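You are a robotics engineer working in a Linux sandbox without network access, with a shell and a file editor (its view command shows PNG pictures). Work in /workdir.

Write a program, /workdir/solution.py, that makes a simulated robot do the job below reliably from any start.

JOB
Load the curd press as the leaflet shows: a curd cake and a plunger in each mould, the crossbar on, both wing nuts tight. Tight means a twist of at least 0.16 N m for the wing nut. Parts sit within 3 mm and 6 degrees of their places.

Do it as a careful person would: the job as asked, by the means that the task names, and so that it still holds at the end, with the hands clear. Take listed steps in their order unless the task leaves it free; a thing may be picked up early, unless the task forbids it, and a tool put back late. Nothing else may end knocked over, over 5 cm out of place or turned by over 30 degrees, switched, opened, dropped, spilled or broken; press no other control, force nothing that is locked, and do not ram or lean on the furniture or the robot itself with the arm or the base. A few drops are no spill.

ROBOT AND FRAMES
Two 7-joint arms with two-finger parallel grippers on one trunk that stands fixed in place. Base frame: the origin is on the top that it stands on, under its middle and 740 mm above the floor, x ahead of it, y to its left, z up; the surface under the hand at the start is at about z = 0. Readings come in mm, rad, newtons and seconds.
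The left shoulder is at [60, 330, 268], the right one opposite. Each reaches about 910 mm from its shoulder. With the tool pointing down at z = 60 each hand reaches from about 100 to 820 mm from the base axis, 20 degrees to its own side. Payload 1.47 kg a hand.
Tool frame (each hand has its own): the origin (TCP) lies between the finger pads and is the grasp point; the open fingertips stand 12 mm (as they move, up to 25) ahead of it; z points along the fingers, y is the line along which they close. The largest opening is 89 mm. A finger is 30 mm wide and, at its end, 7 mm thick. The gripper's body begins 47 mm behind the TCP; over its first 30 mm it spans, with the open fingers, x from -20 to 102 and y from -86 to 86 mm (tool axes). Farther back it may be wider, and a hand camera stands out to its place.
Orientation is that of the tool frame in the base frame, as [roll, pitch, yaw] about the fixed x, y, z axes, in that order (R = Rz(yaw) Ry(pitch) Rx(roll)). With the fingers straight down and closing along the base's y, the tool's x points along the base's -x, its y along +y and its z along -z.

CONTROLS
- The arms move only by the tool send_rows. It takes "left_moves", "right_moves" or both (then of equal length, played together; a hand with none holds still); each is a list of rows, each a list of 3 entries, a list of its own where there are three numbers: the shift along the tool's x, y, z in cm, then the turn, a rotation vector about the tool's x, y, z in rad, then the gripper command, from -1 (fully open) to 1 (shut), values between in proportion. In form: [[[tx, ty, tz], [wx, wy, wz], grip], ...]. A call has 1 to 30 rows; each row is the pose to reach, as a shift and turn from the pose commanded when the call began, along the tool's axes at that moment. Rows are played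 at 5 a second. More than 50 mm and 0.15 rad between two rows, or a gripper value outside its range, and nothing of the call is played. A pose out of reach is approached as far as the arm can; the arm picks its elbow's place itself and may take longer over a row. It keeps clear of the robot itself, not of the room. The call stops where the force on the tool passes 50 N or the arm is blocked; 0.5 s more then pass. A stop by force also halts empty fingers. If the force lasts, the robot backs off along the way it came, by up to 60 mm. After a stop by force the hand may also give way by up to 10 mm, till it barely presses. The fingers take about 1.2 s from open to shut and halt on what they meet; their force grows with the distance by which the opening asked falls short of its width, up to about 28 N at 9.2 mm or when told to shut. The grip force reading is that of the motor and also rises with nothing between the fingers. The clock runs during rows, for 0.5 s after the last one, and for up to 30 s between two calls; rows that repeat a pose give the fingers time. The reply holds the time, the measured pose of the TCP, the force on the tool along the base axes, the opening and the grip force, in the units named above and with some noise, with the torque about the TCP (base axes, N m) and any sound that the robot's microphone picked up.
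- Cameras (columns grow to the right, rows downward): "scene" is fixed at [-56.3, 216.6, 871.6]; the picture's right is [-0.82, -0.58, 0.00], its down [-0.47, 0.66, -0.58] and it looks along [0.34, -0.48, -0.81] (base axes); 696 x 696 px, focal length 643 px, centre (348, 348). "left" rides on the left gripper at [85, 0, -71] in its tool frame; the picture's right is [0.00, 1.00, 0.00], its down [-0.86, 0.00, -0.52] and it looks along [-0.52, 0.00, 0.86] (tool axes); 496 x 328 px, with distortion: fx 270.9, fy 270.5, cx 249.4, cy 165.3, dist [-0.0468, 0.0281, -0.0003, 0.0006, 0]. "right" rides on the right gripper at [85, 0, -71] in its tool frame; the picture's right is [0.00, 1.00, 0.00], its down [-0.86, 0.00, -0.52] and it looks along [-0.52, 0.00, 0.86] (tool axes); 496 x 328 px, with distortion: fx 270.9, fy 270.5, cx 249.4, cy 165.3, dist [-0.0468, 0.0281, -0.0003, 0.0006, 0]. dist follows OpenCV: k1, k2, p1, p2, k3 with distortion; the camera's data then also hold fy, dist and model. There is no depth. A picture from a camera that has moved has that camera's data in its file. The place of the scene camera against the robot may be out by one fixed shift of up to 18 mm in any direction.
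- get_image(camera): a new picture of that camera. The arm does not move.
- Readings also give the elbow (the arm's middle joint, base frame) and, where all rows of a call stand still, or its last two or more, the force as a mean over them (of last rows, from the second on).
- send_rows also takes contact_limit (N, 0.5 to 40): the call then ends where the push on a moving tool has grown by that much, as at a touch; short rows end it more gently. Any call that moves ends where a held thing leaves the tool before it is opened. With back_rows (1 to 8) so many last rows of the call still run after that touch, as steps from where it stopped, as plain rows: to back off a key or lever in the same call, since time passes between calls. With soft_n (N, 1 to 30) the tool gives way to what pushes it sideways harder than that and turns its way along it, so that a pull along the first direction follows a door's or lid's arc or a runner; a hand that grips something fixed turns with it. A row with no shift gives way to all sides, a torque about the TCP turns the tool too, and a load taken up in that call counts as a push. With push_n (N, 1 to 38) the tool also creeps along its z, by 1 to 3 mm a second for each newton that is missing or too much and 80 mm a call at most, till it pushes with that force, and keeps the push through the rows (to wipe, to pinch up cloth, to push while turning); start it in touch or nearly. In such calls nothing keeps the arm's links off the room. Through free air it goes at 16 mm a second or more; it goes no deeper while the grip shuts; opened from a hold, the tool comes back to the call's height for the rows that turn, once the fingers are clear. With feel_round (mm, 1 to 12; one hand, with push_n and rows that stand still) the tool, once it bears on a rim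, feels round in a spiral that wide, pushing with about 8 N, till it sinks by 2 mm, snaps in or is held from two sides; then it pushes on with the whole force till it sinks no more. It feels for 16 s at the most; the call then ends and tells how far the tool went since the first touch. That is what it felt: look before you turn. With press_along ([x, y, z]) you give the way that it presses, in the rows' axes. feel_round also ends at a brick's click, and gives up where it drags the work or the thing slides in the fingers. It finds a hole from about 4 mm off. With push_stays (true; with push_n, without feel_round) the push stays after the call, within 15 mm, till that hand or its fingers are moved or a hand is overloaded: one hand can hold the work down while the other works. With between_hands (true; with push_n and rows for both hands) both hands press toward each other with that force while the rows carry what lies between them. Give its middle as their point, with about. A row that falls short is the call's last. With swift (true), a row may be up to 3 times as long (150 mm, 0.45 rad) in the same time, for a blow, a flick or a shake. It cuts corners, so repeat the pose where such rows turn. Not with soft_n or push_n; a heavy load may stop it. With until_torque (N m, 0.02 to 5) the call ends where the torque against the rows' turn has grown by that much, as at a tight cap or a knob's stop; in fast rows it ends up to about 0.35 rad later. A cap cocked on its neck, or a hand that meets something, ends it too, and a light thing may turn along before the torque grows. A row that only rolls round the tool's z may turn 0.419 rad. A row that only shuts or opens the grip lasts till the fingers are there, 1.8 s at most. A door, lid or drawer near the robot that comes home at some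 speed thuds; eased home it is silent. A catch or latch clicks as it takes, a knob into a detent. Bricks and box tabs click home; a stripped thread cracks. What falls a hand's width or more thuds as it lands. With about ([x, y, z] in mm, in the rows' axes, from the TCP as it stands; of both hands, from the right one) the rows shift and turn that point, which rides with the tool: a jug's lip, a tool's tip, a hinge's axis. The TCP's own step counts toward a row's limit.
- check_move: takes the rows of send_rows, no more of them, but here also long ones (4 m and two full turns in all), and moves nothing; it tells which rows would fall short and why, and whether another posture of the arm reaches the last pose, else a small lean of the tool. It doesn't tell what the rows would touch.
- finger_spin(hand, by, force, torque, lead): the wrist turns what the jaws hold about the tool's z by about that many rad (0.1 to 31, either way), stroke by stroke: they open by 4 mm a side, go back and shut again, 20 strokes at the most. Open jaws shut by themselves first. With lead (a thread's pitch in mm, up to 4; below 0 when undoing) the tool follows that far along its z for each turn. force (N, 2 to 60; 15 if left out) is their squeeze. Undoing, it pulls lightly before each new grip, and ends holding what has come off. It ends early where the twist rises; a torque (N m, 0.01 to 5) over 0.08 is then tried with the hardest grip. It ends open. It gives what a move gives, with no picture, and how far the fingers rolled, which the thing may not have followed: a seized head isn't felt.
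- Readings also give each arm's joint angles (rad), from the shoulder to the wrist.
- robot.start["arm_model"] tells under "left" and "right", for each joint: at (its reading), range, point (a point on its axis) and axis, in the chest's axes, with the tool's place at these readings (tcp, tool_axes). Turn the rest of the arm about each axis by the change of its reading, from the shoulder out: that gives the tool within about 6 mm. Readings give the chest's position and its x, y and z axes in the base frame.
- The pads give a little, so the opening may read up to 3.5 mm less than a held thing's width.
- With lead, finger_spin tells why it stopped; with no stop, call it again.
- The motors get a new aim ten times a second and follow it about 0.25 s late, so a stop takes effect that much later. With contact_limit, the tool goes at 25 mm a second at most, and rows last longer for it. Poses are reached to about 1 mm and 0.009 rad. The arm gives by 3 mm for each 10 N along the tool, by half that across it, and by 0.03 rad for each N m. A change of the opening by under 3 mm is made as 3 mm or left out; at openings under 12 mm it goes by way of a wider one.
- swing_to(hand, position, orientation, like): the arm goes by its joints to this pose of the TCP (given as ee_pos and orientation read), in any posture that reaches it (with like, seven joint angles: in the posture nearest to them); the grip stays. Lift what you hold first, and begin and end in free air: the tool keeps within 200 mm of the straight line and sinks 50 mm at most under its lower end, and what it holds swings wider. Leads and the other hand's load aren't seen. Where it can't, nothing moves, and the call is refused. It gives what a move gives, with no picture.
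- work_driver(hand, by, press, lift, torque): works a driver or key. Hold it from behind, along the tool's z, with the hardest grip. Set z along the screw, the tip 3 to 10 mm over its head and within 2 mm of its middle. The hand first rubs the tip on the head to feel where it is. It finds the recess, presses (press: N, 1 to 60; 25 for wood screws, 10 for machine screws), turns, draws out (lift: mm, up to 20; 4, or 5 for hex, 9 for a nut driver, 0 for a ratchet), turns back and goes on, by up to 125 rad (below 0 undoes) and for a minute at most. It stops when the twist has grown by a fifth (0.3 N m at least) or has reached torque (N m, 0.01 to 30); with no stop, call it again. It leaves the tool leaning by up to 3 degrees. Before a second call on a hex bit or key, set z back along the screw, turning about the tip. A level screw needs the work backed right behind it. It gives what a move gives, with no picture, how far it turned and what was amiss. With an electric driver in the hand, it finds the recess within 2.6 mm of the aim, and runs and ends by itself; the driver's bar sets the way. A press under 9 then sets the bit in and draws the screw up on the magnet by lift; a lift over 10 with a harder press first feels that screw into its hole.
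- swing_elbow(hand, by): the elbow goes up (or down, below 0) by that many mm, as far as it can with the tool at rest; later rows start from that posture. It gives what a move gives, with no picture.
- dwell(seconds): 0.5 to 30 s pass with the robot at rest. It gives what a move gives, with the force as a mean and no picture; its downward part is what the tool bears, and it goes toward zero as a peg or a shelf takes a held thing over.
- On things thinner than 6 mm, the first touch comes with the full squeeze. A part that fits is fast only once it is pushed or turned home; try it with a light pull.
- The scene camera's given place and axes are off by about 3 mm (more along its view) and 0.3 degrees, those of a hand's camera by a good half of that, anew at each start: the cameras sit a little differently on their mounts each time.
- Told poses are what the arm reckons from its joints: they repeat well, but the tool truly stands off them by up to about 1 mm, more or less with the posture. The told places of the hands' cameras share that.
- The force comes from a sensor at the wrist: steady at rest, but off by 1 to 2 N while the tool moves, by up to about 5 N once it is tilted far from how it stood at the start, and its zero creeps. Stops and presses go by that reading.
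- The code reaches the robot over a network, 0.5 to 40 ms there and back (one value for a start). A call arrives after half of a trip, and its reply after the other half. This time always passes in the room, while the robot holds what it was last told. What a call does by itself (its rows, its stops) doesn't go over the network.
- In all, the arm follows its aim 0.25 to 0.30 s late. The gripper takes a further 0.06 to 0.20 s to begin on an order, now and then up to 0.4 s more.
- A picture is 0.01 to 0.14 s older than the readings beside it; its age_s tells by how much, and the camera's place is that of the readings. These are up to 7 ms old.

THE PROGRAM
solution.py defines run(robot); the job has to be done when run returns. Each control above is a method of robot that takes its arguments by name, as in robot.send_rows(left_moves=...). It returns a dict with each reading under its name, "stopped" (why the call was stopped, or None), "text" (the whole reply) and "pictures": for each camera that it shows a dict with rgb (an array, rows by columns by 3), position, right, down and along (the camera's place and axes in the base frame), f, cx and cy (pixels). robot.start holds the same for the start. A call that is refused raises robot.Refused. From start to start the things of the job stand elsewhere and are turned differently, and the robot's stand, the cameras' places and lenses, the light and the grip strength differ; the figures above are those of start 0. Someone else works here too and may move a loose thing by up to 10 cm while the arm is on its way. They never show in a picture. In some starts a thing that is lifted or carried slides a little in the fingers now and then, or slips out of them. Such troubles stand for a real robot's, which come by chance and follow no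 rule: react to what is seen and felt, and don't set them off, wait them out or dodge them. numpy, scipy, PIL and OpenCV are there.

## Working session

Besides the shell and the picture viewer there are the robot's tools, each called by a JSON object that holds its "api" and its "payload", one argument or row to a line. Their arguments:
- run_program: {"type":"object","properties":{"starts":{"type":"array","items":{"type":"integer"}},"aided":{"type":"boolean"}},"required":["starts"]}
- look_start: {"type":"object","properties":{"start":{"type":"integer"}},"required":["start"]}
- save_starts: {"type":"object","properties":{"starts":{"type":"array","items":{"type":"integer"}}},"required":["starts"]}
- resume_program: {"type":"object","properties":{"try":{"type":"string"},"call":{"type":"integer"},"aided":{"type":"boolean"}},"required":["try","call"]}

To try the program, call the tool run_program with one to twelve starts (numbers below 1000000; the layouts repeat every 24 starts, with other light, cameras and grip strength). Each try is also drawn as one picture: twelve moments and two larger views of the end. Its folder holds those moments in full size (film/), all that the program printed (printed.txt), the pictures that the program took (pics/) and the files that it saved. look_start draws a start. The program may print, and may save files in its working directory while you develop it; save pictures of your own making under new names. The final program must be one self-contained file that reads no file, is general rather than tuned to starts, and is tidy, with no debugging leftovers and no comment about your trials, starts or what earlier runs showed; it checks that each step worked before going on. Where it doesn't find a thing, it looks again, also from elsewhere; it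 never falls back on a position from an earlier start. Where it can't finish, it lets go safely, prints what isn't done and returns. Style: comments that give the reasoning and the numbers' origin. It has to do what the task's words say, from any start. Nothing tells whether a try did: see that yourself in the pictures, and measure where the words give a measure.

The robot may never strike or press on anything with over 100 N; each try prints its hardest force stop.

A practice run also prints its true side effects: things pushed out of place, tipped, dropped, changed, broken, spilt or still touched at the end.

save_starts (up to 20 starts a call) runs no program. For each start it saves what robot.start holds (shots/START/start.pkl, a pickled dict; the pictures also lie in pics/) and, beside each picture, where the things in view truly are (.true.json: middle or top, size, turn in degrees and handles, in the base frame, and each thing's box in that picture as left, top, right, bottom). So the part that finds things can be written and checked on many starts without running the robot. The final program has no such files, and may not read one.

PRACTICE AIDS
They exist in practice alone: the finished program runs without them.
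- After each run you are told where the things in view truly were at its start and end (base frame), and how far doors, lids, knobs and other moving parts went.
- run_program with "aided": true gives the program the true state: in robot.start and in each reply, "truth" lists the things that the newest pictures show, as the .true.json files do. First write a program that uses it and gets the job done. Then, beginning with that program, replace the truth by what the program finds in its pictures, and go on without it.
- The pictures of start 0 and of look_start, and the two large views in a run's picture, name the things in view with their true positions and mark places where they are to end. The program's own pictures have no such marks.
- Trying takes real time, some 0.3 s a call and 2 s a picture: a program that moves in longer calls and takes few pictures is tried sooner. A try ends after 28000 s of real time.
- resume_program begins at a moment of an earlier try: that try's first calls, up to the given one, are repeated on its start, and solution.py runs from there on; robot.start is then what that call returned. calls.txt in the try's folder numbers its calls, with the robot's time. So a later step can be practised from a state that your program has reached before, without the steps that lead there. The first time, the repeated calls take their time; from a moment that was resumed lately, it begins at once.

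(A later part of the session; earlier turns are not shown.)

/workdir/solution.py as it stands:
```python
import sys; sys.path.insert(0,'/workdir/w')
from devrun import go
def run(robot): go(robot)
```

```bash
cd /workdir; python3 w/build.py final; python3 w/names.py; awk 'length>130{print FILENAME": "FNR": "length}' solution.py; wc solution.py; cat w/bar16.py; cat w/nutroom.py | head -40; cat w/res.py; cat w/devrun.py; cat w/judge.py
```

```text
unused local eye in lambda
unused local half_x in oblong
unused local half_y in oblong
unused local z in oblong
unused local weight in flanks
unused local corners in flanks
unused local angle in corners
unused local eye in hidden
unused local points in least_gap
unused local level in __init__
unused local blur in measure
unused local yaws in guesses
unused local a in inside
unused local grip in play
unused local place in park
unused local but in things
unused local eye in overview
unused local point in look_round
unused local yaw in look_round
unused local shift in survey
unused local others in calibrate
unused local hold in pick_columns
unused local pose in pick_columns
unused local back in pick_columns
unused local number in plan
unused local needed in put_back
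unused local extra in fallen_columns
unused globals ['run']
unused methods []
unused attrs []
unknown self attrs []
long lines [(1017, 134), (1464, 135), (1589, 141), (1669, 135), (1670, 135)]
solution.py: 335: 131
solution.py: 690: 132
solution.py: 1017: 134
solution.py: 1464: 135
solution.py: 1589: 141
solution.py: 1669: 135
solution.py: 1670: 135
 1718 11738 92096 solution.py
from nutroom import *
job=hands('044_start16'); job.press=Thing('press',standing((161,-164,0),np.radians(3))); job.placed=[job.seated(k,p,0) for k,p in STEPS[:6]]
bar=Thing('bar',standing((90,77,18),-np.pi/2)); job.loose=[bar,Thing('nut',standing((146,125,10),.05)),Thing('nut',standing((143,52,10),-.12))]
job.leaflet=[Thing('leaflet',standing((449,-222,0),np.radians(-4))@LEAFLET_AT_REST)]; job.tall[:]=solids_of(job.leaflet)
R,Lh=job.hand,job.hand.other
for h in (R,Lh):
  o=h.other; place=o.arm.shoulder+(110,np.copysign(310,o.arm.shoulder[1]),150); q,c,_=o.choices([([pointing_down(place,y)],0) for y in YAWS[::3]]); o.readings[o.side+'_joint angles']=q[c.argmin()]
  job.hand=h
  for off in (0,30,50,70,90):
    hold=hold_of('bar',off); h.load=load_spheres('bar',inverse(hold))
    pc=job.place_columns('bar',inverse(hold),(0,0,120)); cols=job.pick_columns(bar,hold)
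    there,ct,nt=h.choices(pc); here,c,n=h.choices(cols); h.load=h.load[:0]; here0,c0,n0=h.choices(cols)
    print(h.side,off,'place',[(round(np.degrees(yaw_of(p[-1]))),int((nt==i).sum())) for i,(p,_) in enumerate(pc)],'pick',[(round(np.degrees(yaw_of(p[-1]))),p[-1][:2,3].round().tolist(),int((n==i).sum()),int((n0==i).sum())) for i,(p,_) in enumerate(cols)],'pairs',np.isfinite(effort(here[:,None],there,True)).sum())
import sys; sys.path.insert(0,'/workdir/w')
from lib import *
from rec import load
np.set_printoptions(precision=2,suppress=True,linewidth=200)
class R: 
    Refused=Exception
def hands(run):
    log=load('/workdir/runs/'+run); now={}
    for n,kw,r,tag in log: now.update(r)
    rb=R(); rb.start=dict(log[0][2]); rb.start.update({k:v for k,v in now.items() if k!='arm_model'})
    job=Job(rb); job.tall[:]=[]
    return job
if __name__=='__main__':
  for run,side,post in (('036_start6','right',(198,-361)),('036_start9','right',(197,-343)),('036_start10','right',(214,-347)),('036_start8','right',(208,-347)),('036_start3','left',(113,200))):
    job=hands(run); hand=job.hand if side=='right' else job.hand.other; arm=hand.arm
    away=np.arctan2(post[1]-arm.shoulder[1],post[0]-arm.shoulder[0]); print(run,'dist',np.hypot(*(post-arm.shoulder[:2])))
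    for d in range(-120,121,20):
        low=pointing_down((*post,167),away+np.radians(d)); q=arm.postures(low,0.05); q=q[arm.stop_gap(q)>0.04]
        if not len(q): print(d,'none'); continue
        sp=arm.spheres(q); L=arm.link
        g=np.array([gap_between(sp[:,L==7],sp[:,L<=2]),gap_between(sp[:,L==6],sp[:,L<=2]),gap_between(sp[:,L==4],sp[:,L==0]),gap_between(sp[:,L==7],sp[:,L==3]),gap_between(sp[:,L>=3],MAST)])
        s=hand.slack(q,False); i=s.argmax()
        print(d,len(q),'slack',s[i].round(1),g[:,i].round(),q[i])
import sys,re; sys.path.insert(0,'/workdir/w')
from lib import *
def restore(job,run,done,side='right'):
    L=[l for l in open(f'/workdir/runs/{run}/dev.txt')]
    l=[l for l in L if 'mount' in l][1]
    if job.hand.side!=side: job.hand=job.hand.other
    job.hand.mount[:]=np.array(l.split('mount')[1].strip(' []\n').split(),float)/[1,1,1,1e3,1e3,1e3]; job.hand.calibrated=True; job.hand.other.parked=True
    xy=np.array(re.search(r'sh[\d.]+ \[(.*?)\]',l).group(1).split(),float); y=float(re.search(r' y(-?[\d.]+) ',l).group(1))
    job.press=Thing('press',standing(xy,np.radians(y))); job.placed=[job.seated(k,p,yaw_of(job.press.pose)) for k,p in STEPS[:done]]
    job.hand.opening=job.hand.width; job.tall[:]=[]
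import sys,time; sys.path.insert(0,'/workdir/w')
import lib
from lib import *
from rec import Rec
np.set_printoptions(precision=1,suppress=True,linewidth=200)
KIND={'base':'press','mould':'mould','cake':'cake','plunger':'plunger','crossbar':'bar','nut':'nut'}
def go(robot,main=None,drops=0):
    robot=Rec(robot); t0=time.time(); log=open('dev.txt','w')
    job=Job(robot)
    def say(*a): print(f"[{robot.n} {job.hand.readings['clock']:.0f}s r{time.time()-t0:.0f}]",*a,file=log,flush=True)
    m0,ml0=lib.measure,lib.measure_likeliest
    def report(who,thing,pictures,sh,p0):
        s=f"{who} {thing.kind} n{len(pictures)} sh{sh:.2f} {thing.pose[:3,3]} d{(thing.pose-p0)[:3,3]} t{np.degrees(thing.tilt):.1f} y{np.degrees(yaw_of(thing.pose)):.1f}"
        if robot.truth:
            c=thing.point(.5) if thing.kind!='press' else thing.pose[:3,3]+[0,0,75]
            T=[t for t in robot.truth if KIND.get(t['name'].split()[-1])==thing.kind]
            if T: t=min(T,key=lambda t:np.linalg.norm(c-t['centre'])); s+=f" | err{c-t['centre']} t{t['tilt']} y{t['yaw']}"
        if who=="calibrate" and pictures: s+=f" mount {pictures[0].mount*[1,1,1,1e3,1e3,1e3]}"
        if who=='see_held': s+=f" w{job.hand.width} inhand{(inverse(job.hand.pose)@thing.pose)[:3,3]}"
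        say(s.replace('see_','').replace('[ ','[').replace('  ',' '))
    def measure(thing,pictures,spread,others=(),about=None,mount_spread=(0,)*6):
        who=sys._getframe(1).f_code.co_name; p0=thing.pose.copy()
        sh=m0(thing,pictures,spread,others,about,mount_spread)
        if who not in('search','measure_likeliest','<listcomp>'): report(who,thing,pictures,sh,p0)
        return sh
    def measure_likeliest(thing,pictures,guesses,others,about=None):
        who=sys._getframe(1).f_code.co_name
        sh=ml0(thing,pictures,guesses,others,about)
        if who!='see_standing' and pictures: report(who,thing,pictures,sh,guesses[0][0])
        return sh
    lib.measure,lib.measure_likeliest=measure,measure_likeliest
    def wrapm(cls,name,after=None):
        f=getattr(cls,name)
        def g(self,*a,**k):
            old=robot.tag
            if cls is Job: robot.tag=name+(' '+a[0] if a and isinstance(a[0],str) else '')
            try: r=f(self,*a,**k)
            except Trouble as e: say(name,'TROUBLE',e); raise
            finally: robot.tag=old
            if after: after(self,r,*a,**k)
            return r
        setattr(cls,name,g)
    wrapm(Job,'survey',lambda s,r,*a:say('survey',[(t.kind,t.pose[:3,3].round().tolist(),round(np.degrees(t.tilt))) for t in s.things()]))
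    wrapm(Job,'plan',lambda s,r,*a:say('plan',a,s.hand.side,r[0].pose[:3,3],'hold',r[1][:3,3],'yaw',round(np.degrees(yaw_of(r[3][-1]))),r[2]))
    for n in ('fetch','put','centre_cake','tighten','clear_hand','put_back','search_lost','stand_up','see_closely'):
        if hasattr(Job,n): wrapm(Job,n,lambda s,r,*a,n=n:say(n,'ok',r))
    wrapm(Job,'calibrate')
    wrapm(Job,'twist',lambda s,r,*a:say('twist',f"{np.degrees(yaw_of(s.hand.pose)):.0f}",r,s.hand.width,s.hand.reading('contact_force')))
    def ln(s,r,goal,*a,**k):
        if k or r>1: say('line',k,f'short {r:.1f}',s.pose[:3,3],'goal',goal[:3,3],'F',s.reading('contact_force'),(s.readings['stopped'] or '')[:70])
    wrapm(Hand,'line',ln)
    def cl(s,r,c,**k):
        ex=[l for l in r['text'].split('\n') if l.startswith(('heard','stops so'))]
        if ex or 'left the' in (r['stopped'] or ''): say('EVENT',robot.tag,c,ex,(r['stopped'] or '')[:80],s.pose[:3,3],s.width)
    wrapm(Hand,'call',cl)
    wrapm(Hand,'grip_softly',lambda s,r,*a:say('softly',s.width,s.reading('finger_force')))
    lift0=Job.lift; plan={}
    def lift(self):
        lift0(self)
        if not drops or sys._getframe(1).f_code.co_name!='fetch': return
        if not plan:
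            rng=plan['rng']=np.random.default_rng(int(abs(self.press.pose[0,3])*1e4)); plan['at']=list(rng.choice([0,1,2,3,4,5,7,8],drops,replace=False)); say('will drop',plan['at'])
        if self.done in plan['at']:
            plan['at']=[k for k in plan['at'] if k!=self.done]; rng=plan['rng']; h=self.hand; top=h.aim; kind,place=STEPS[self.done]
            a=rng.uniform(0,6.3); lean=rng.uniform(0.25,0.6)*(kind!='bar'); share=rng.uniform(0.1,1)*(rng.random()<.35); low=rng.uniform(0,90)*(share==0)
            pos=top[:3,3]+share*(carry(self.press.pose,place)-top[:3,3])*(1,1,0)-low*UP
            h.line(frame(pos,turn(lean*np.array([np.cos(a),np.sin(a),0]))@top[:3,:3])); old=h.opening; h.grip(HANDLING[kind].opened); h.rise(top[2,3]+10); h.line(frame((*h.aim[:2,3],top[2,3]),top[:3,:3])); h.grip(old)
            say('DROPPED',kind,'share',round(share,2),h.pose[:3,3])
    Job.lift=lift
    (main or Job.work)(job); say('end'); print('clock',job.hand.readings['clock'],'real',round(time.time()-t0))
import sys,glob,re,pickle,os
import numpy as np
run=sys.argv[1]
for d in sorted(glob.glob(f'/workdir/runs/{run}_start*')):
    f=[x for x in glob.glob(d+'/**/dev.txt',recursive=True)]
    if not f: print(d,'no dev'); continue
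    L=open(f[0]).read().split('\n')
    tw=[];last=[]
    for l in L:
        if ' twist ' in l: last.append(l)
        if 'tighten ok' in l:
            v=[float(x.split()[5]) for x in last]; tw.append(np.round(v[-5:],2).tolist()); last=[]
    print(os.path.basename(d),tw,[l[:110] for l in L if 'step' not in l and 'TROUBLE' in l])
```

{"api": "run_program", "payload": {
  "starts": [101,102,103,104,105,106,107,108,109,110]
}}

```text
start 101: the program ran to its end; ended at 1132 s after 730 calls; force stops 0; side effects: none; picture: runs/046_start101/film.png
truly, at the start (base frame, mm): curd press base middle [277.0, -268.0, 75.0], turned -89.0 degrees; slotted curd mould middle [253.0, -450.0, 41.0], turned -115.0 degrees; curd cake middle [392.0, -295.0, 21.0], turned -117.0 degrees; wooden plunger middle [268.0, -548.0, 36.0], turned 0.0 degrees; slotted curd mould middle [362.0, -450.0, 41.0], turned 0.0 degrees; curd cake middle [306.0, 66.0, 31.0], turned 7.0 degrees; wooden plunger middle [346.0, -554.0, 36.0], turned 52.0 degrees; press crossbar middle [193.0, 17.0, 27.0], turned -86.0 degrees; wing nut middle [239.0, 76.0, 21.0], turned 123.0 degrees; wing nut middle [330.0, -8.0, 21.0], turned -19.0 degrees; curd press leaflet middle [551.0, -257.0, 133.0], turned -91.0 degrees; cream dairy board middle [269.0, 22.0, 9.0], turned -176.0 degrees; red painted board middle [315.0, -500.0, 5.0], turned 0.0 degrees
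truly, at the end (base frame, mm): curd press base middle [277.0, -268.0, 75.0], turned -89.0 degrees; slotted curd mould middle [278.0, -312.0, 57.0], turned -100.0 degrees; curd cake middle [278.0, -311.0, 47.0], turned -101.0 degrees; wooden plunger middle [279.0, -311.0, 94.0], turned 16.0 degrees; slotted curd mould middle [278.0, -225.0, 57.0], turned 46.0 degrees; curd cake middle [277.0, -225.0, 47.0], turned 22.0 degrees; wooden plunger middle [278.0, -225.0, 94.0], turned 79.0 degrees; press crossbar middle [278.0, -268.0, 129.0], turned 91.0 degrees; wing nut middle [276.0, -168.0, 148.0], turned 97.0 degrees; wing nut middle [279.0, -368.0, 148.0], turned -56.0 degrees; noodle machine crank middle [374.0, 544.0, 187.0], turned to 0.0 degrees (shut 0.0, open 360.0); noodle tray middle [360.0, 600.0, 113.0], turned 0.0 degrees
truly, parts that move: noodle machine crank turns from 0 (shut) to 360 (open) degrees: 0 at the start, 0 to 0 on the way, 0 at the end
The press is loaded and both wing nuts are tight.

start 102: the program ran to its end; ended at 1071 s after 710 calls; force stops 0; side effects: none; picture: runs/046_start102/film.png
truly, at the start (base frame, mm): curd press base middle [193.0, -261.0, 75.0], turned -87.0 degrees; slotted curd mould middle [218.0, -450.0, 41.0], turned 0.0 degrees; curd cake middle [312.0, -337.0, 21.0], turned 129.0 degrees; wooden plunger middle [218.0, -548.0, 36.0], turned 0.0 degrees; slotted curd mould middle [302.0, -437.0, 41.0], turned -170.0 degrees; curd cake middle [277.0, 26.0, 31.0], turned -174.0 degrees; wooden plunger middle [312.0, -548.0, 36.0], turned 0.0 degrees; press crossbar middle [145.0, 7.0, 27.0], turned -84.0 degrees; wing nut middle [201.0, 25.0, 21.0], turned -68.0 degrees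; wing nut middle [259.0, 86.0, 21.0], turned 115.0 degrees; curd press leaflet middle [525.0, -255.0, 133.0], turned -98.0 degrees; red painted board middle [265.0, -500.0, 5.0], turned 0.0 degrees; cream dairy board middle [220.0, 15.0, 9.0], turned -174.0 degrees
truly, at the end (base frame, mm): curd press base middle [192.0, -261.0, 75.0], turned -87.0 degrees; slotted curd mould middle [190.0, -217.0, 57.0], turned 93.0 degrees; curd cake middle [195.0, -304.0, 47.0], turned 155.0 degrees; wooden plunger middle [195.0, -304.0, 94.0], turned 57.0 degrees; slotted curd mould middle [195.0, -304.0, 57.0], turned -122.0 degrees; wooden plunger middle [190.0, -217.0, 94.0], turned 45.0 degrees; press crossbar middle [193.0, -262.0, 129.0], turned 93.0 degrees; wing nut middle [197.0, -361.0, 148.0], turned 115.0 degrees; wing nut middle [187.0, -161.0, 148.0], turned 61.0 degrees; noodle machine crank middle [324.0, 544.0, 187.0], turned to 0.0 degrees (shut 0.0, open 360.0); noodle tray middle [310.0, 600.0, 113.0], turned 0.0 degrees; red painted board middle [265.0, -500.0, 5.0], turned 0.0 degrees
truly, parts that move: noodle machine crank turns from 0 (shut) to 360 (open) degrees: 0 at the start, 0 to 0 on the way, 0 at the end
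plunger: the plunger is not where it was
The press is loaded and both wing nuts are tight.

start 103: the program ran to its end; ended at 1257 s after 792 calls; force stops 0; side effects: none; picture: runs/046_start103/film.png
truly, at the start (base frame, mm): curd press base middle [187.0, 164.0, 75.0], turned 23.0 degrees; slotted curd mould middle [218.0, -50.0, 41.0], turned 0.0 degrees; curd cake middle [352.0, 336.0, 27.0], turned 56.0 degrees; wooden plunger middle [213.0, -158.0, 36.0], turned -54.0 degrees; slotted curd mould middle [312.0, -50.0, 41.0], turned 0.0 degrees; curd cake middle [274.0, 464.0, 31.0], turned 155.0 degrees; wooden plunger middle [312.0, -148.0, 36.0], turned 0.0 degrees; press crossbar middle [158.0, 421.0, 27.0], turned -89.0 degrees; wing nut middle [217.0, 500.0, 21.0], turned -89.0 degrees; wing nut middle [218.0, 390.0, 21.0], turned -89.0 degrees; noodle machine crank middle [324.0, 944.0, 187.0], turned to 0.0 degrees (shut 0.0, open 360.0); red painted board middle [265.0, -100.0, 5.0], turned 0.0 degrees; noodle tray middle [310.0, 1000.0, 113.0], turned 0.0 degrees
truly, at the end (base frame, mm): curd press base middle [187.0, 164.0, 75.0], turned 23.0 degrees; slotted curd mould middle [228.0, 181.0, 57.0], turned 5.0 degrees; curd cake middle [226.0, 181.0, 47.0], turned 14.0 degrees; wooden plunger middle [228.0, 181.0, 94.0], turned -31.0 degrees; slotted curd mould middle [148.0, 147.0, 57.0], turned -7.0 degrees; curd cake middle [147.0, 148.0, 47.0], turned 136.0 degrees; wooden plunger middle [148.0, 146.0, 94.0], turned -21.0 degrees; press crossbar middle [187.0, 163.0, 129.0], turned -157.0 degrees; wing nut middle [279.0, 204.0, 148.0], turned -120.0 degrees; wing nut middle [96.0, 124.0, 148.0], turned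 -150.0 degrees; noodle machine crank middle [324.0, 944.0, 187.0], turned to 0.0 degrees (shut 0.0, open 360.0)
truly, parts that move: noodle machine crank turns from 0 (shut) to 360 (open) degrees: 0 at the start, 0 to 0 on the way, 0 at the end
cake: the cake slipped out
The press is loaded and both wing nuts are tight.

start 104: the program ran to its end; ended at 1038 s after 684 calls; force stops 0; side effects: none; picture: runs/046_start104/film.png
truly, at the start (base frame, mm): curd press base middle [212.0, -247.0, 75.0], turned -92.0 degrees; slotted curd mould middle [204.0, -448.0, 41.0], turned 164.0 degrees; curd cake middle [332.0, -76.0, 27.0], turned 84.0 degrees; wooden plunger middle [224.0, -557.0, 36.0], turned 4.0 degrees; slotted curd mould middle [311.0, -453.0, 41.0], turned 4.0 degrees; curd cake middle [279.0, 44.0, 31.0], turned 178.0 degrees; wooden plunger middle [318.0, -551.0, 36.0], turned 4.0 degrees; press crossbar middle [145.0, 46.0, 27.0], turned -92.0 degrees; wing nut middle [201.0, 71.0, 21.0], turned 146.0 degrees; wing nut middle [203.0, 11.0, 21.0], turned -92.0 degrees; curd press leaflet middle [485.0, -266.0, 133.0], turned -91.0 degrees; cream dairy board middle [221.0, 42.0, 9.0], turned 178.0 degrees; red painted board middle [268.0, -506.0, 5.0], turned 4.0 degrees
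truly, at the end (base frame, mm): curd press base middle [212.0, -247.0, 75.0], turned -92.0 degrees; slotted curd mould middle [211.0, -291.0, 57.0], turned -124.0 degrees; curd cake middle [211.0, -290.0, 47.0], turned -74.0 degrees; wooden plunger middle [211.0, -290.0, 94.0], turned 96.0 degrees; slotted curd mould middle [215.0, -204.0, 57.0], turned 60.0 degrees; curd cake middle [215.0, -205.0, 47.0], turned -157.0 degrees; wooden plunger middle [215.0, -204.0, 94.0], turned 91.0 degrees; press crossbar middle [213.0, -246.0, 129.0], turned -92.0 degrees; wing nut middle [208.0, -347.0, 148.0], turned 122.0 degrees; wing nut middle [217.0, -147.0, 148.0], turned -117.0 degrees; noodle machine crank middle [324.0, 544.0, 187.0], turned to 0.0 degrees (shut 0.0, open 360.0); noodle tray middle [310.0, 600.0, 113.0], turned 0.0 degrees; red painted board middle [268.0, -506.0, 5.0], turned 4.0 degrees
truly, parts that move: noodle machine crank turns from 0 (shut) to 360 (open) degrees: 0 at the start, 0 to 0 on the way, 0 at the end
The press is loaded and both wing nuts are tight.

start 105: the program ran to its end; ended at 1045 s after 667 calls; force stops 0; side effects: none; picture: runs/046_start105/film.png
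truly, at the start (base frame, mm): curd press base middle [197.0, -243.0, 75.0], turned -90.0 degrees; slotted curd mould middle [174.0, -425.0, 38.0], turned -163.0 degrees; curd cake middle [346.0, -366.0, 21.0], turned 177.0 degrees; wooden plunger middle [218.0, -548.0, 36.0], turned 0.0 degrees; slotted curd mould middle [312.0, -450.0, 41.0], turned 0.0 degrees; curd cake middle [290.0, 53.0, 31.0], turned 167.0 degrees; wooden plunger middle [312.0, -548.0, 36.0], turned 0.0 degrees; press crossbar middle [154.0, 20.0, 27.0], turned -90.0 degrees; wing nut middle [219.0, 90.0, 21.0], turned -51.0 degrees; wing nut middle [247.0, -6.0, 21.0], turned -162.0 degrees; curd press leaflet middle [523.0, -249.0, 133.0], turned -96.0 degrees; cream dairy board middle [230.0, 20.0, 9.0], turned 180.0 degrees; red painted board middle [265.0, -500.0, 5.0], turned 0.0 degrees
truly, at the end (base frame, mm): curd press base middle [198.0, -242.0, 75.0], turned -90.0 degrees; slotted curd mould middle [198.0, -198.0, 57.0], turned -178.0 degrees; curd cake middle [199.0, -286.0, 47.0], turned -147.0 degrees; wooden plunger middle [198.0, -197.0, 94.0], turned 90.0 degrees; slotted curd mould middle [198.0, -285.0, 57.0], turned 78.0 degrees; curd cake middle [199.0, -200.0, 47.0], turned -177.0 degrees; wooden plunger middle [199.0, -285.0, 94.0], turned 75.0 degrees; press crossbar middle [198.0, -242.0, 129.0], turned -90.0 degrees; wing nut middle [197.0, -142.0, 148.0], turned -99.0 degrees; wing nut middle [198.0, -342.0, 148.0], turned 125.0 degrees; noodle machine crank middle [324.0, 544.0, 187.0], turned to 0.0 degrees (shut 0.0, open 360.0); noodle tray middle [310.0, 600.0, 113.0], turned 0.0 degrees; red painted board middle [265.0, -500.0, 5.0], turned 0.0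 degrees
truly, parts that move: noodle machine crank turns from 0 (shut) to 360 (open) degrees: 0 at the start, 0 to 0 on the way, 0 at the end
The press is loaded and both wing nuts are tight.

start 106: the program ran to its end; ended at 1079 s after 695 calls; force stops 0; side effects: none; picture: runs/046_start106/film.png
truly, at the start (base frame, mm): curd press base middle [205.0, -247.0, 75.0], turned -85.0 degrees; slotted curd mould middle [218.0, -450.0, 41.0], turned 0.0 degrees; curd cake middle [338.0, -143.0, 21.0], turned 111.0 degrees; wooden plunger middle [235.0, -559.0, 36.0], turned -158.0 degrees; slotted curd mould middle [341.0, -452.0, 41.0], turned -36.0 degrees; curd cake middle [288.0, 24.0, 31.0], turned -180.0 degrees; wooden plunger middle [312.0, -548.0, 36.0], turned 0.0 degrees; press crossbar middle [154.0, 20.0, 27.0], turned -90.0 degrees; wing nut middle [232.0, 66.0, 21.0], turned -115.0 degrees; wing nut middle [214.0, -12.0, 21.0], turned -90.0 degrees; curd press leaflet middle [531.0, -260.0, 133.0], turned -89.0 degrees; cream dairy board middle [230.0, 20.0, 9.0], turned -180.0 degrees; red painted board middle [265.0, -500.0, 5.0], turned 0.0 degrees
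truly, at the end (base frame, mm): curd press base middle [205.0, -246.0, 75.0], turned -85.0 degrees; slotted curd mould middle [209.0, -290.0, 57.0], turned 83.0 degrees; wooden plunger middle [209.0, -291.0, 94.0], turned -94.0 degrees; slotted curd mould middle [202.0, -204.0, 57.0], turned -16.0 degrees; wooden plunger middle [202.0, -205.0, 94.0], turned 59.0 degrees; press crossbar middle [206.0, -247.0, 129.0], turned -85.0 degrees; wing nut middle [214.0, -346.0, 148.0], turned -124.0 degrees; wing nut middle [197.0, -147.0, 148.0], turned -63.0 degrees; noodle machine crank middle [324.0, 544.0, 187.0], turned to 0.0 degrees (shut 0.0, open 360.0); noodle tray middle [310.0, 600.0, 113.0], turned 0.0 degrees; red painted board middle [265.0, -500.0, 5.0], turned 0.0 degrees
truly, parts that move: noodle machine crank turns from 0 (shut) to 360 (open) degrees: 0 at the start, 0 to 0 on the way, 0 at the end
The press is loaded and both wing nuts are tight.

start 107: the program ran to its end; ended at 1228 s after 795 calls; force stops 0; side effects: none; picture: runs/046_start107/film.png
truly, at the start (base frame, mm): curd press base middle [205.0, -248.0, 75.0], turned -93.0 degrees; slotted curd mould middle [218.0, -450.0, 41.0], turned 0.0 degrees; curd cake middle [327.0, -95.0, 26.0], turned 144.0 degrees; wooden plunger middle [218.0, -548.0, 36.0], turned 0.0 degrees; slotted curd mould middle [329.0, -441.0, 41.0], turned -60.0 degrees; curd cake middle [252.0, 61.0, 31.0], turned -43.0 degrees; wooden plunger middle [312.0, -548.0, 36.0], turned 0.0 degrees; press crossbar middle [124.0, 16.0, 27.0], turned -89.0 degrees; wing nut middle [183.0, 95.0, 21.0], turned -89.0 degrees; wing nut middle [184.0, -15.0, 21.0], turned -89.0 degrees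; curd press leaflet middle [520.0, -297.0, 133.0], turned -91.0 degrees; red painted board middle [265.0, -500.0, 5.0], turned 0.0 degrees; cream dairy board middle [200.0, 17.0, 9.0], turned -179.0 degrees
truly, at the end (base frame, mm): curd press base middle [203.0, -247.0, 75.0], turned -94.0 degrees; slotted curd mould middle [200.0, -290.0, 57.0], turned 72.0 degrees; curd cake middle [200.0, -289.0, 47.0], turned -108.0 degrees; wooden plunger middle [201.0, -289.0, 94.0], turned 101.0 degrees; slotted curd mould middle [206.0, -204.0, 57.0], turned -5.0 degrees; curd cake middle [206.0, -205.0, 47.0], turned -38.0 degrees; wooden plunger middle [207.0, -203.0, 94.0], turned 77.0 degrees; press crossbar middle [203.0, -247.0, 129.0], turned -94.0 degrees; wing nut middle [196.0, -347.0, 148.0], turned 122.0 degrees; wing nut middle [209.0, -147.0, 148.0], turned -101.0 degrees; red painted board middle [265.0, -500.0, 5.0], turned 0.0 degrees
truly, parts that move: noodle machine crank turns from 0 (shut) to 360 (open) degrees: 0 at the start, 0 to 0 on the way, 0 at the end
cake: the cake slipped out
nut: no nut is in reach
The press is loaded and both wing nuts are tight.

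start 108: the program ran to its end; ended at 1058 s after 665 calls; force stops 0; side effects: none; picture: runs/046_start108/film.png
truly, at the start (base frame, mm): curd press base middle [200.0, -252.0, 75.0], turned -82.0 degrees; slotted curd mould middle [213.0, -457.0, 41.0], turned 2.0 degrees; curd cake middle [338.0, -142.0, 21.0], turned -158.0 degrees; wooden plunger middle [216.0, -555.0, 36.0], turned 2.0 degrees; slotted curd mould middle [307.0, -454.0, 41.0], turned 2.0 degrees; curd cake middle [288.0, 24.0, 31.0], turned 180.0 degrees; wooden plunger middle [291.0, -541.0, 36.0], turned 20.0 degrees; press crossbar middle [154.0, 20.0, 27.0], turned -90.0 degrees; wing nut middle [214.0, 98.0, 21.0], turned -90.0 degrees; wing nut middle [226.0, 39.0, 21.0], turned -150.0 degrees; curd press leaflet middle [513.0, -255.0, 133.0], turned -83.0 degrees; cream dairy board middle [230.0, 20.0, 9.0], turned 180.0 degrees; red painted board middle [262.0, -505.0, 5.0], turned 2.0 degrees
truly, at the end (base frame, mm): curd press base middle [201.0, -252.0, 75.0], turned -82.0 degrees; slotted curd mould middle [196.0, -210.0, 57.0], turned 26.0 degrees; curd cake middle [208.0, -295.0, 47.0], turned -146.0 degrees; wooden plunger middle [196.0, -211.0, 94.0], turned 69.0 degrees; slotted curd mould middle [207.0, -295.0, 57.0], turned 85.0 degrees; wooden plunger middle [208.0, -294.0, 94.0], turned 117.0 degrees; press crossbar middle [202.0, -253.0, 129.0], turned -82.0 degrees; wing nut middle [187.0, -153.0, 148.0], turned -75.0 degrees; wing nut middle [214.0, -352.0, 148.0], turned -125.0 degrees; noodle machine crank middle [324.0, 544.0, 187.0], turned to 0.0 degrees (shut 0.0, open 360.0); garlic press lever middle [145.0, 968.0,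 331.0], turned to 0.0 degrees (shut 0.0, open 93.0); noodle tray middle [310.0, 600.0, 113.0], turned 0.0 degrees; garlic press middle [145.0, 882.0, 158.0], turned -90.0 degrees; garlic dish middle [145.0, 950.0, 121.0], turned -90.0 degrees; red painted board middle [262.0, -505.0, 5.0], turned 2.0 degrees; beech board middle [330.0, 920.0, 108.0], turned -90.0 degrees
truly, parts that move: noodle machine crank turns from 0 (shut) to 360 (open) degrees: 0 at the start, 0 to 0 on the way, 0 at the end; garlic press lever turns from 0 (shut) to 93 (open) degrees: 0 at the start, 0 to 0 on the way, 0 at the end
The press is loaded and both wing nuts are tight.

start 109: the program ran to its end; ended at 1240 s after 776 calls; force stops 0; side effects: none; picture: runs/046_start109/film.png
truly, at the start (base frame, mm): curd press base middle [229.0, -209.0, 75.0], turned 173.0 degrees; slotted curd mould middle [214.0, -457.0, 41.0], turned 7.0 degrees; curd cake middle [373.0, 61.0, 21.0], turned -75.0 degrees; wooden plunger middle [226.0, -555.0, 36.0], turned 7.0 degrees; slotted curd mould middle [308.0, -446.0, 41.0], turned 7.0 degrees; curd cake middle [275.0, 38.0, 31.0], turned -175.0 degrees; wooden plunger middle [319.0, -543.0, 36.0], turned 7.0 degrees; press crossbar middle [142.0, 22.0, 27.0], turned -85.0 degrees; wing nut middle [200.0, 74.0, 21.0], turned 83.0 degrees; wing nut middle [205.0, -4.0, 21.0], turned -85.0 degrees; curd press leaflet middle [525.0, -281.0, 133.0], turned -83.0 degrees; cream dairy board middle [218.0, 29.0, 9.0], turned -175.0 degrees
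truly, at the end (base frame, mm): curd press base middle [229.0, -210.0, 75.0], turned 173.0 degrees; slotted curd mould middle [186.0, -204.0, 57.0], turned 74.0 degrees; curd cake middle [186.0, -203.0, 47.0], turned -16.0 degrees; wooden plunger middle [186.0, -204.0, 94.0], turned 75.0 degrees; slotted curd mould middle [271.0, -215.0, 57.0], turned 60.0 degrees; curd cake middle [270.0, -216.0, 47.0], turned 129.0 degrees; wooden plunger middle [271.0, -215.0, 94.0], turned 76.0 degrees; press crossbar middle [229.0, -210.0, 129.0], turned -7.0 degrees; wing nut middle [129.0, -198.0, 148.0], turned 119.0 degrees; wing nut middle [328.0, -223.0, 148.0], turned -108.0 degrees; noodle machine crank middle [324.0, 544.0, 187.0], turned to 0.0 degrees (shut 0.0, open 360.0); garlic press lever middle [145.0, 968.0, 331.0], turned to 0.0 degrees (shut 0.0, open 93.0); noodle tray middle [310.0, 600.0, 113.0], turned 0.0 degrees; red painted board middle [267.0, -501.0, 5.0], turned 7.0 degrees
truly, parts that move: garlic press lever turns from 0 (shut) to 93 (open) degrees: 0 at the start, 0 to 0 on the way, 0 at the end; noodle machine crank turns from 0 (shut) to 360 (open) degrees: 0 at the start, 0 to 0 on the way, 0 at the end
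cake: the cake slipped out
The press is loaded and both wing nuts are tight.

start 110: the program ran to its end; ended at 1134 s after 742 calls; force stops 0; side effects: none; picture: runs/046_start110/film.png
truly, at the start (base frame, mm): curd press base middle [230.0, -254.0, 75.0], turned -95.0 degrees; slotted curd mould middle [218.0, -450.0, 41.0], turned 0.0 degrees; curd cake middle [356.0, -94.0, 26.0], turned 61.0 degrees; wooden plunger middle [235.0, -558.0, 36.0], turned -60.0 degrees; slotted curd mould middle [312.0, -450.0, 41.0], turned 0.0 degrees; curd cake middle [287.0, 25.0, 31.0], turned -180.0 degrees; wooden plunger middle [312.0, -548.0, 36.0], turned 0.0 degrees; press crossbar middle [153.0, 20.0, 27.0], turned -90.0 degrees; wing nut middle [257.0, 85.0, 21.0], turned -9.0 degrees; wing nut middle [213.0, -12.0, 21.0], turned -90.0 degrees; curd press leaflet middle [536.0, -271.0, 133.0], turned -83.0 degrees; cream dairy board middle [229.0, 20.0, 9.0], turned -180.0 degrees; red painted board middle [265.0, -500.0, 5.0], turned 0.0 degrees
truly, at the end (base frame, mm): curd press base middle [231.0, -254.0, 75.0], turned -96.0 degrees; slotted curd mould middle [227.0, -297.0, 57.0], turned 39.0 degrees; curd cake middle [226.0, -296.0, 47.0], turned 88.0 degrees; wooden plunger middle [227.0, -298.0, 94.0], turned -14.0 degrees; slotted curd mould middle [236.0, -211.0, 57.0], turned 59.0 degrees; wooden plunger middle [236.0, -212.0, 94.0], turned 69.0 degrees; press crossbar middle [231.0, -255.0, 129.0], turned -96.0 degrees; wing nut middle [221.0, -353.0, 148.0], turned -44.0 degrees; wing nut middle [241.0, -154.0, 148.0], turned -90.0 degrees; noodle machine crank middle [324.0, 544.0, 187.0], turned to 0.0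 degrees (shut 0.0, open 360.0); noodle tray middle [310.0, 600.0, 113.0], turned 0.0 degrees; red painted board middle [265.0, -500.0, 5.0], turned 0.0 degrees
truly, parts that move: noodle machine crank turns from 0 (shut) to 360 (open) degrees: 0 at the start, 0 to 0 on the way, 0 at the end
cake: the cake is not where it was
The press is loaded and both wing nuts are tight.
```

```bash
cd /workdir; cp solution.py w/solution_046.py; ls runs/046_start107; head -c 1500 runs/046_start107/calls.txt; echo; tail -n 25 runs/046_start107/calls.txt | cut -c1-250
```

```text
calls.txt
film
film.png
pics
printed.txt
solution.py
1 1.8 s send_rows
2 2.9 s send_rows
3 4.2 s send_rows
4 5.0 s send_rows
5 6.1 s swing_to
6 7.3 s swing_to
7 8.4 s swing_to
8 9.6 s swing_to
9 10.8 s swing_to
10 11.8 s dwell
11 11.8 s get_image
12 13.2 s swing_to
13 14.2 s dwell
14 14.2 s get_image
15 15.8 s swing_to
16 16.8 s dwell
17 16.8 s get_image
18 18.8 s swing_to
19 19.8 s dwell
20 19.8 s get_image
21 21.8 s swing_to
22 23.7 s swing_to
23 25.6 s swing_to
24 26.7 s dwell
25 26.7 s get_image
26 28.7 s swing_to
27 30.0 s swing_to
28 32.0 s swing_to
29 33.2 s swing_to
30 34.2 s dwell
31 34.2 s get_image
32 46.2 s swing_to
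33 52.1 s swing_to
34 53.6 s swing_to
35 54.6 s dwell
36 54.7 s get_image
37 56.8 s swing_to
38 57.8 s dwell
39 57.8 s get_image
40 59.8 s swing_to
41 62.4 s swing_to
42 64.3 s swing_to
43 65.3 s dwell
44 65.3 s get_image
45 67.3 s swing_to
46 69.0 s swing_to
47 70.0 s dwell
48 70.0 s get_image
49 71.4 s send_rows
50 72.9 s swing_to
51 74.0 s dwell
52 74.0 s get_image
53 76.0 s send_rows
54 77.0 s dwell
55 77.0 s get_image
56 77.9 s send_rows
57 81.7 s send_rows
58 83.5 s send_rows
59 85.3 s send_rows
60 87.6 s send_rows
61 88.6 s dwell
62 88.6 s get_image
63 91.6 s swing_to
64 92.9 s swing_to
65 93.9 s dwell
66 93.9 s get_image
67 97.0 s send_rows
68 98.0 s dwell
69 98.0 s get_image
70 99.1 s send_rows
71 101.3 s send_rows
72 102.5 s send_rows
73 104.2 s send_rows
74 104.9 s send_rows
75 106.0 s dwell
76 106.0 s get_image
77 107.8 s send_rows
78 109.0 s send_rows
79 111.8 s send_rows
80 113.5 s swing_to
771 1194.8 s send_rows
772 1197.3 s send_rows
773 1198.1 s send_rows
774 1200.2 s send_rows
775 1201.8 s send_rows
776 1203.1 s send_rows
777 1204.0 s send_rows
778 1205.6 s send_rows
779 1207.1 s send_rows
780 1208.7 s send_rows
781 1210.2 s send_rows
782 1211.7 s send_rows
783 1213.3 s send_rows
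784 1214.2 s send_rows
785 1215.9 s send_rows
786 1217.4 s send_rows
787 1218.5 s dwell
788 1218.5 s get_image
789 1219.4 s send_rows
790 1220.3 s send_rows
791 1221.0 s send_rows
792 1222.7 s swing_to
793 1224.3 s swing_to
794 1226.0 s swing_to
795 1227.6 s swing_to
```

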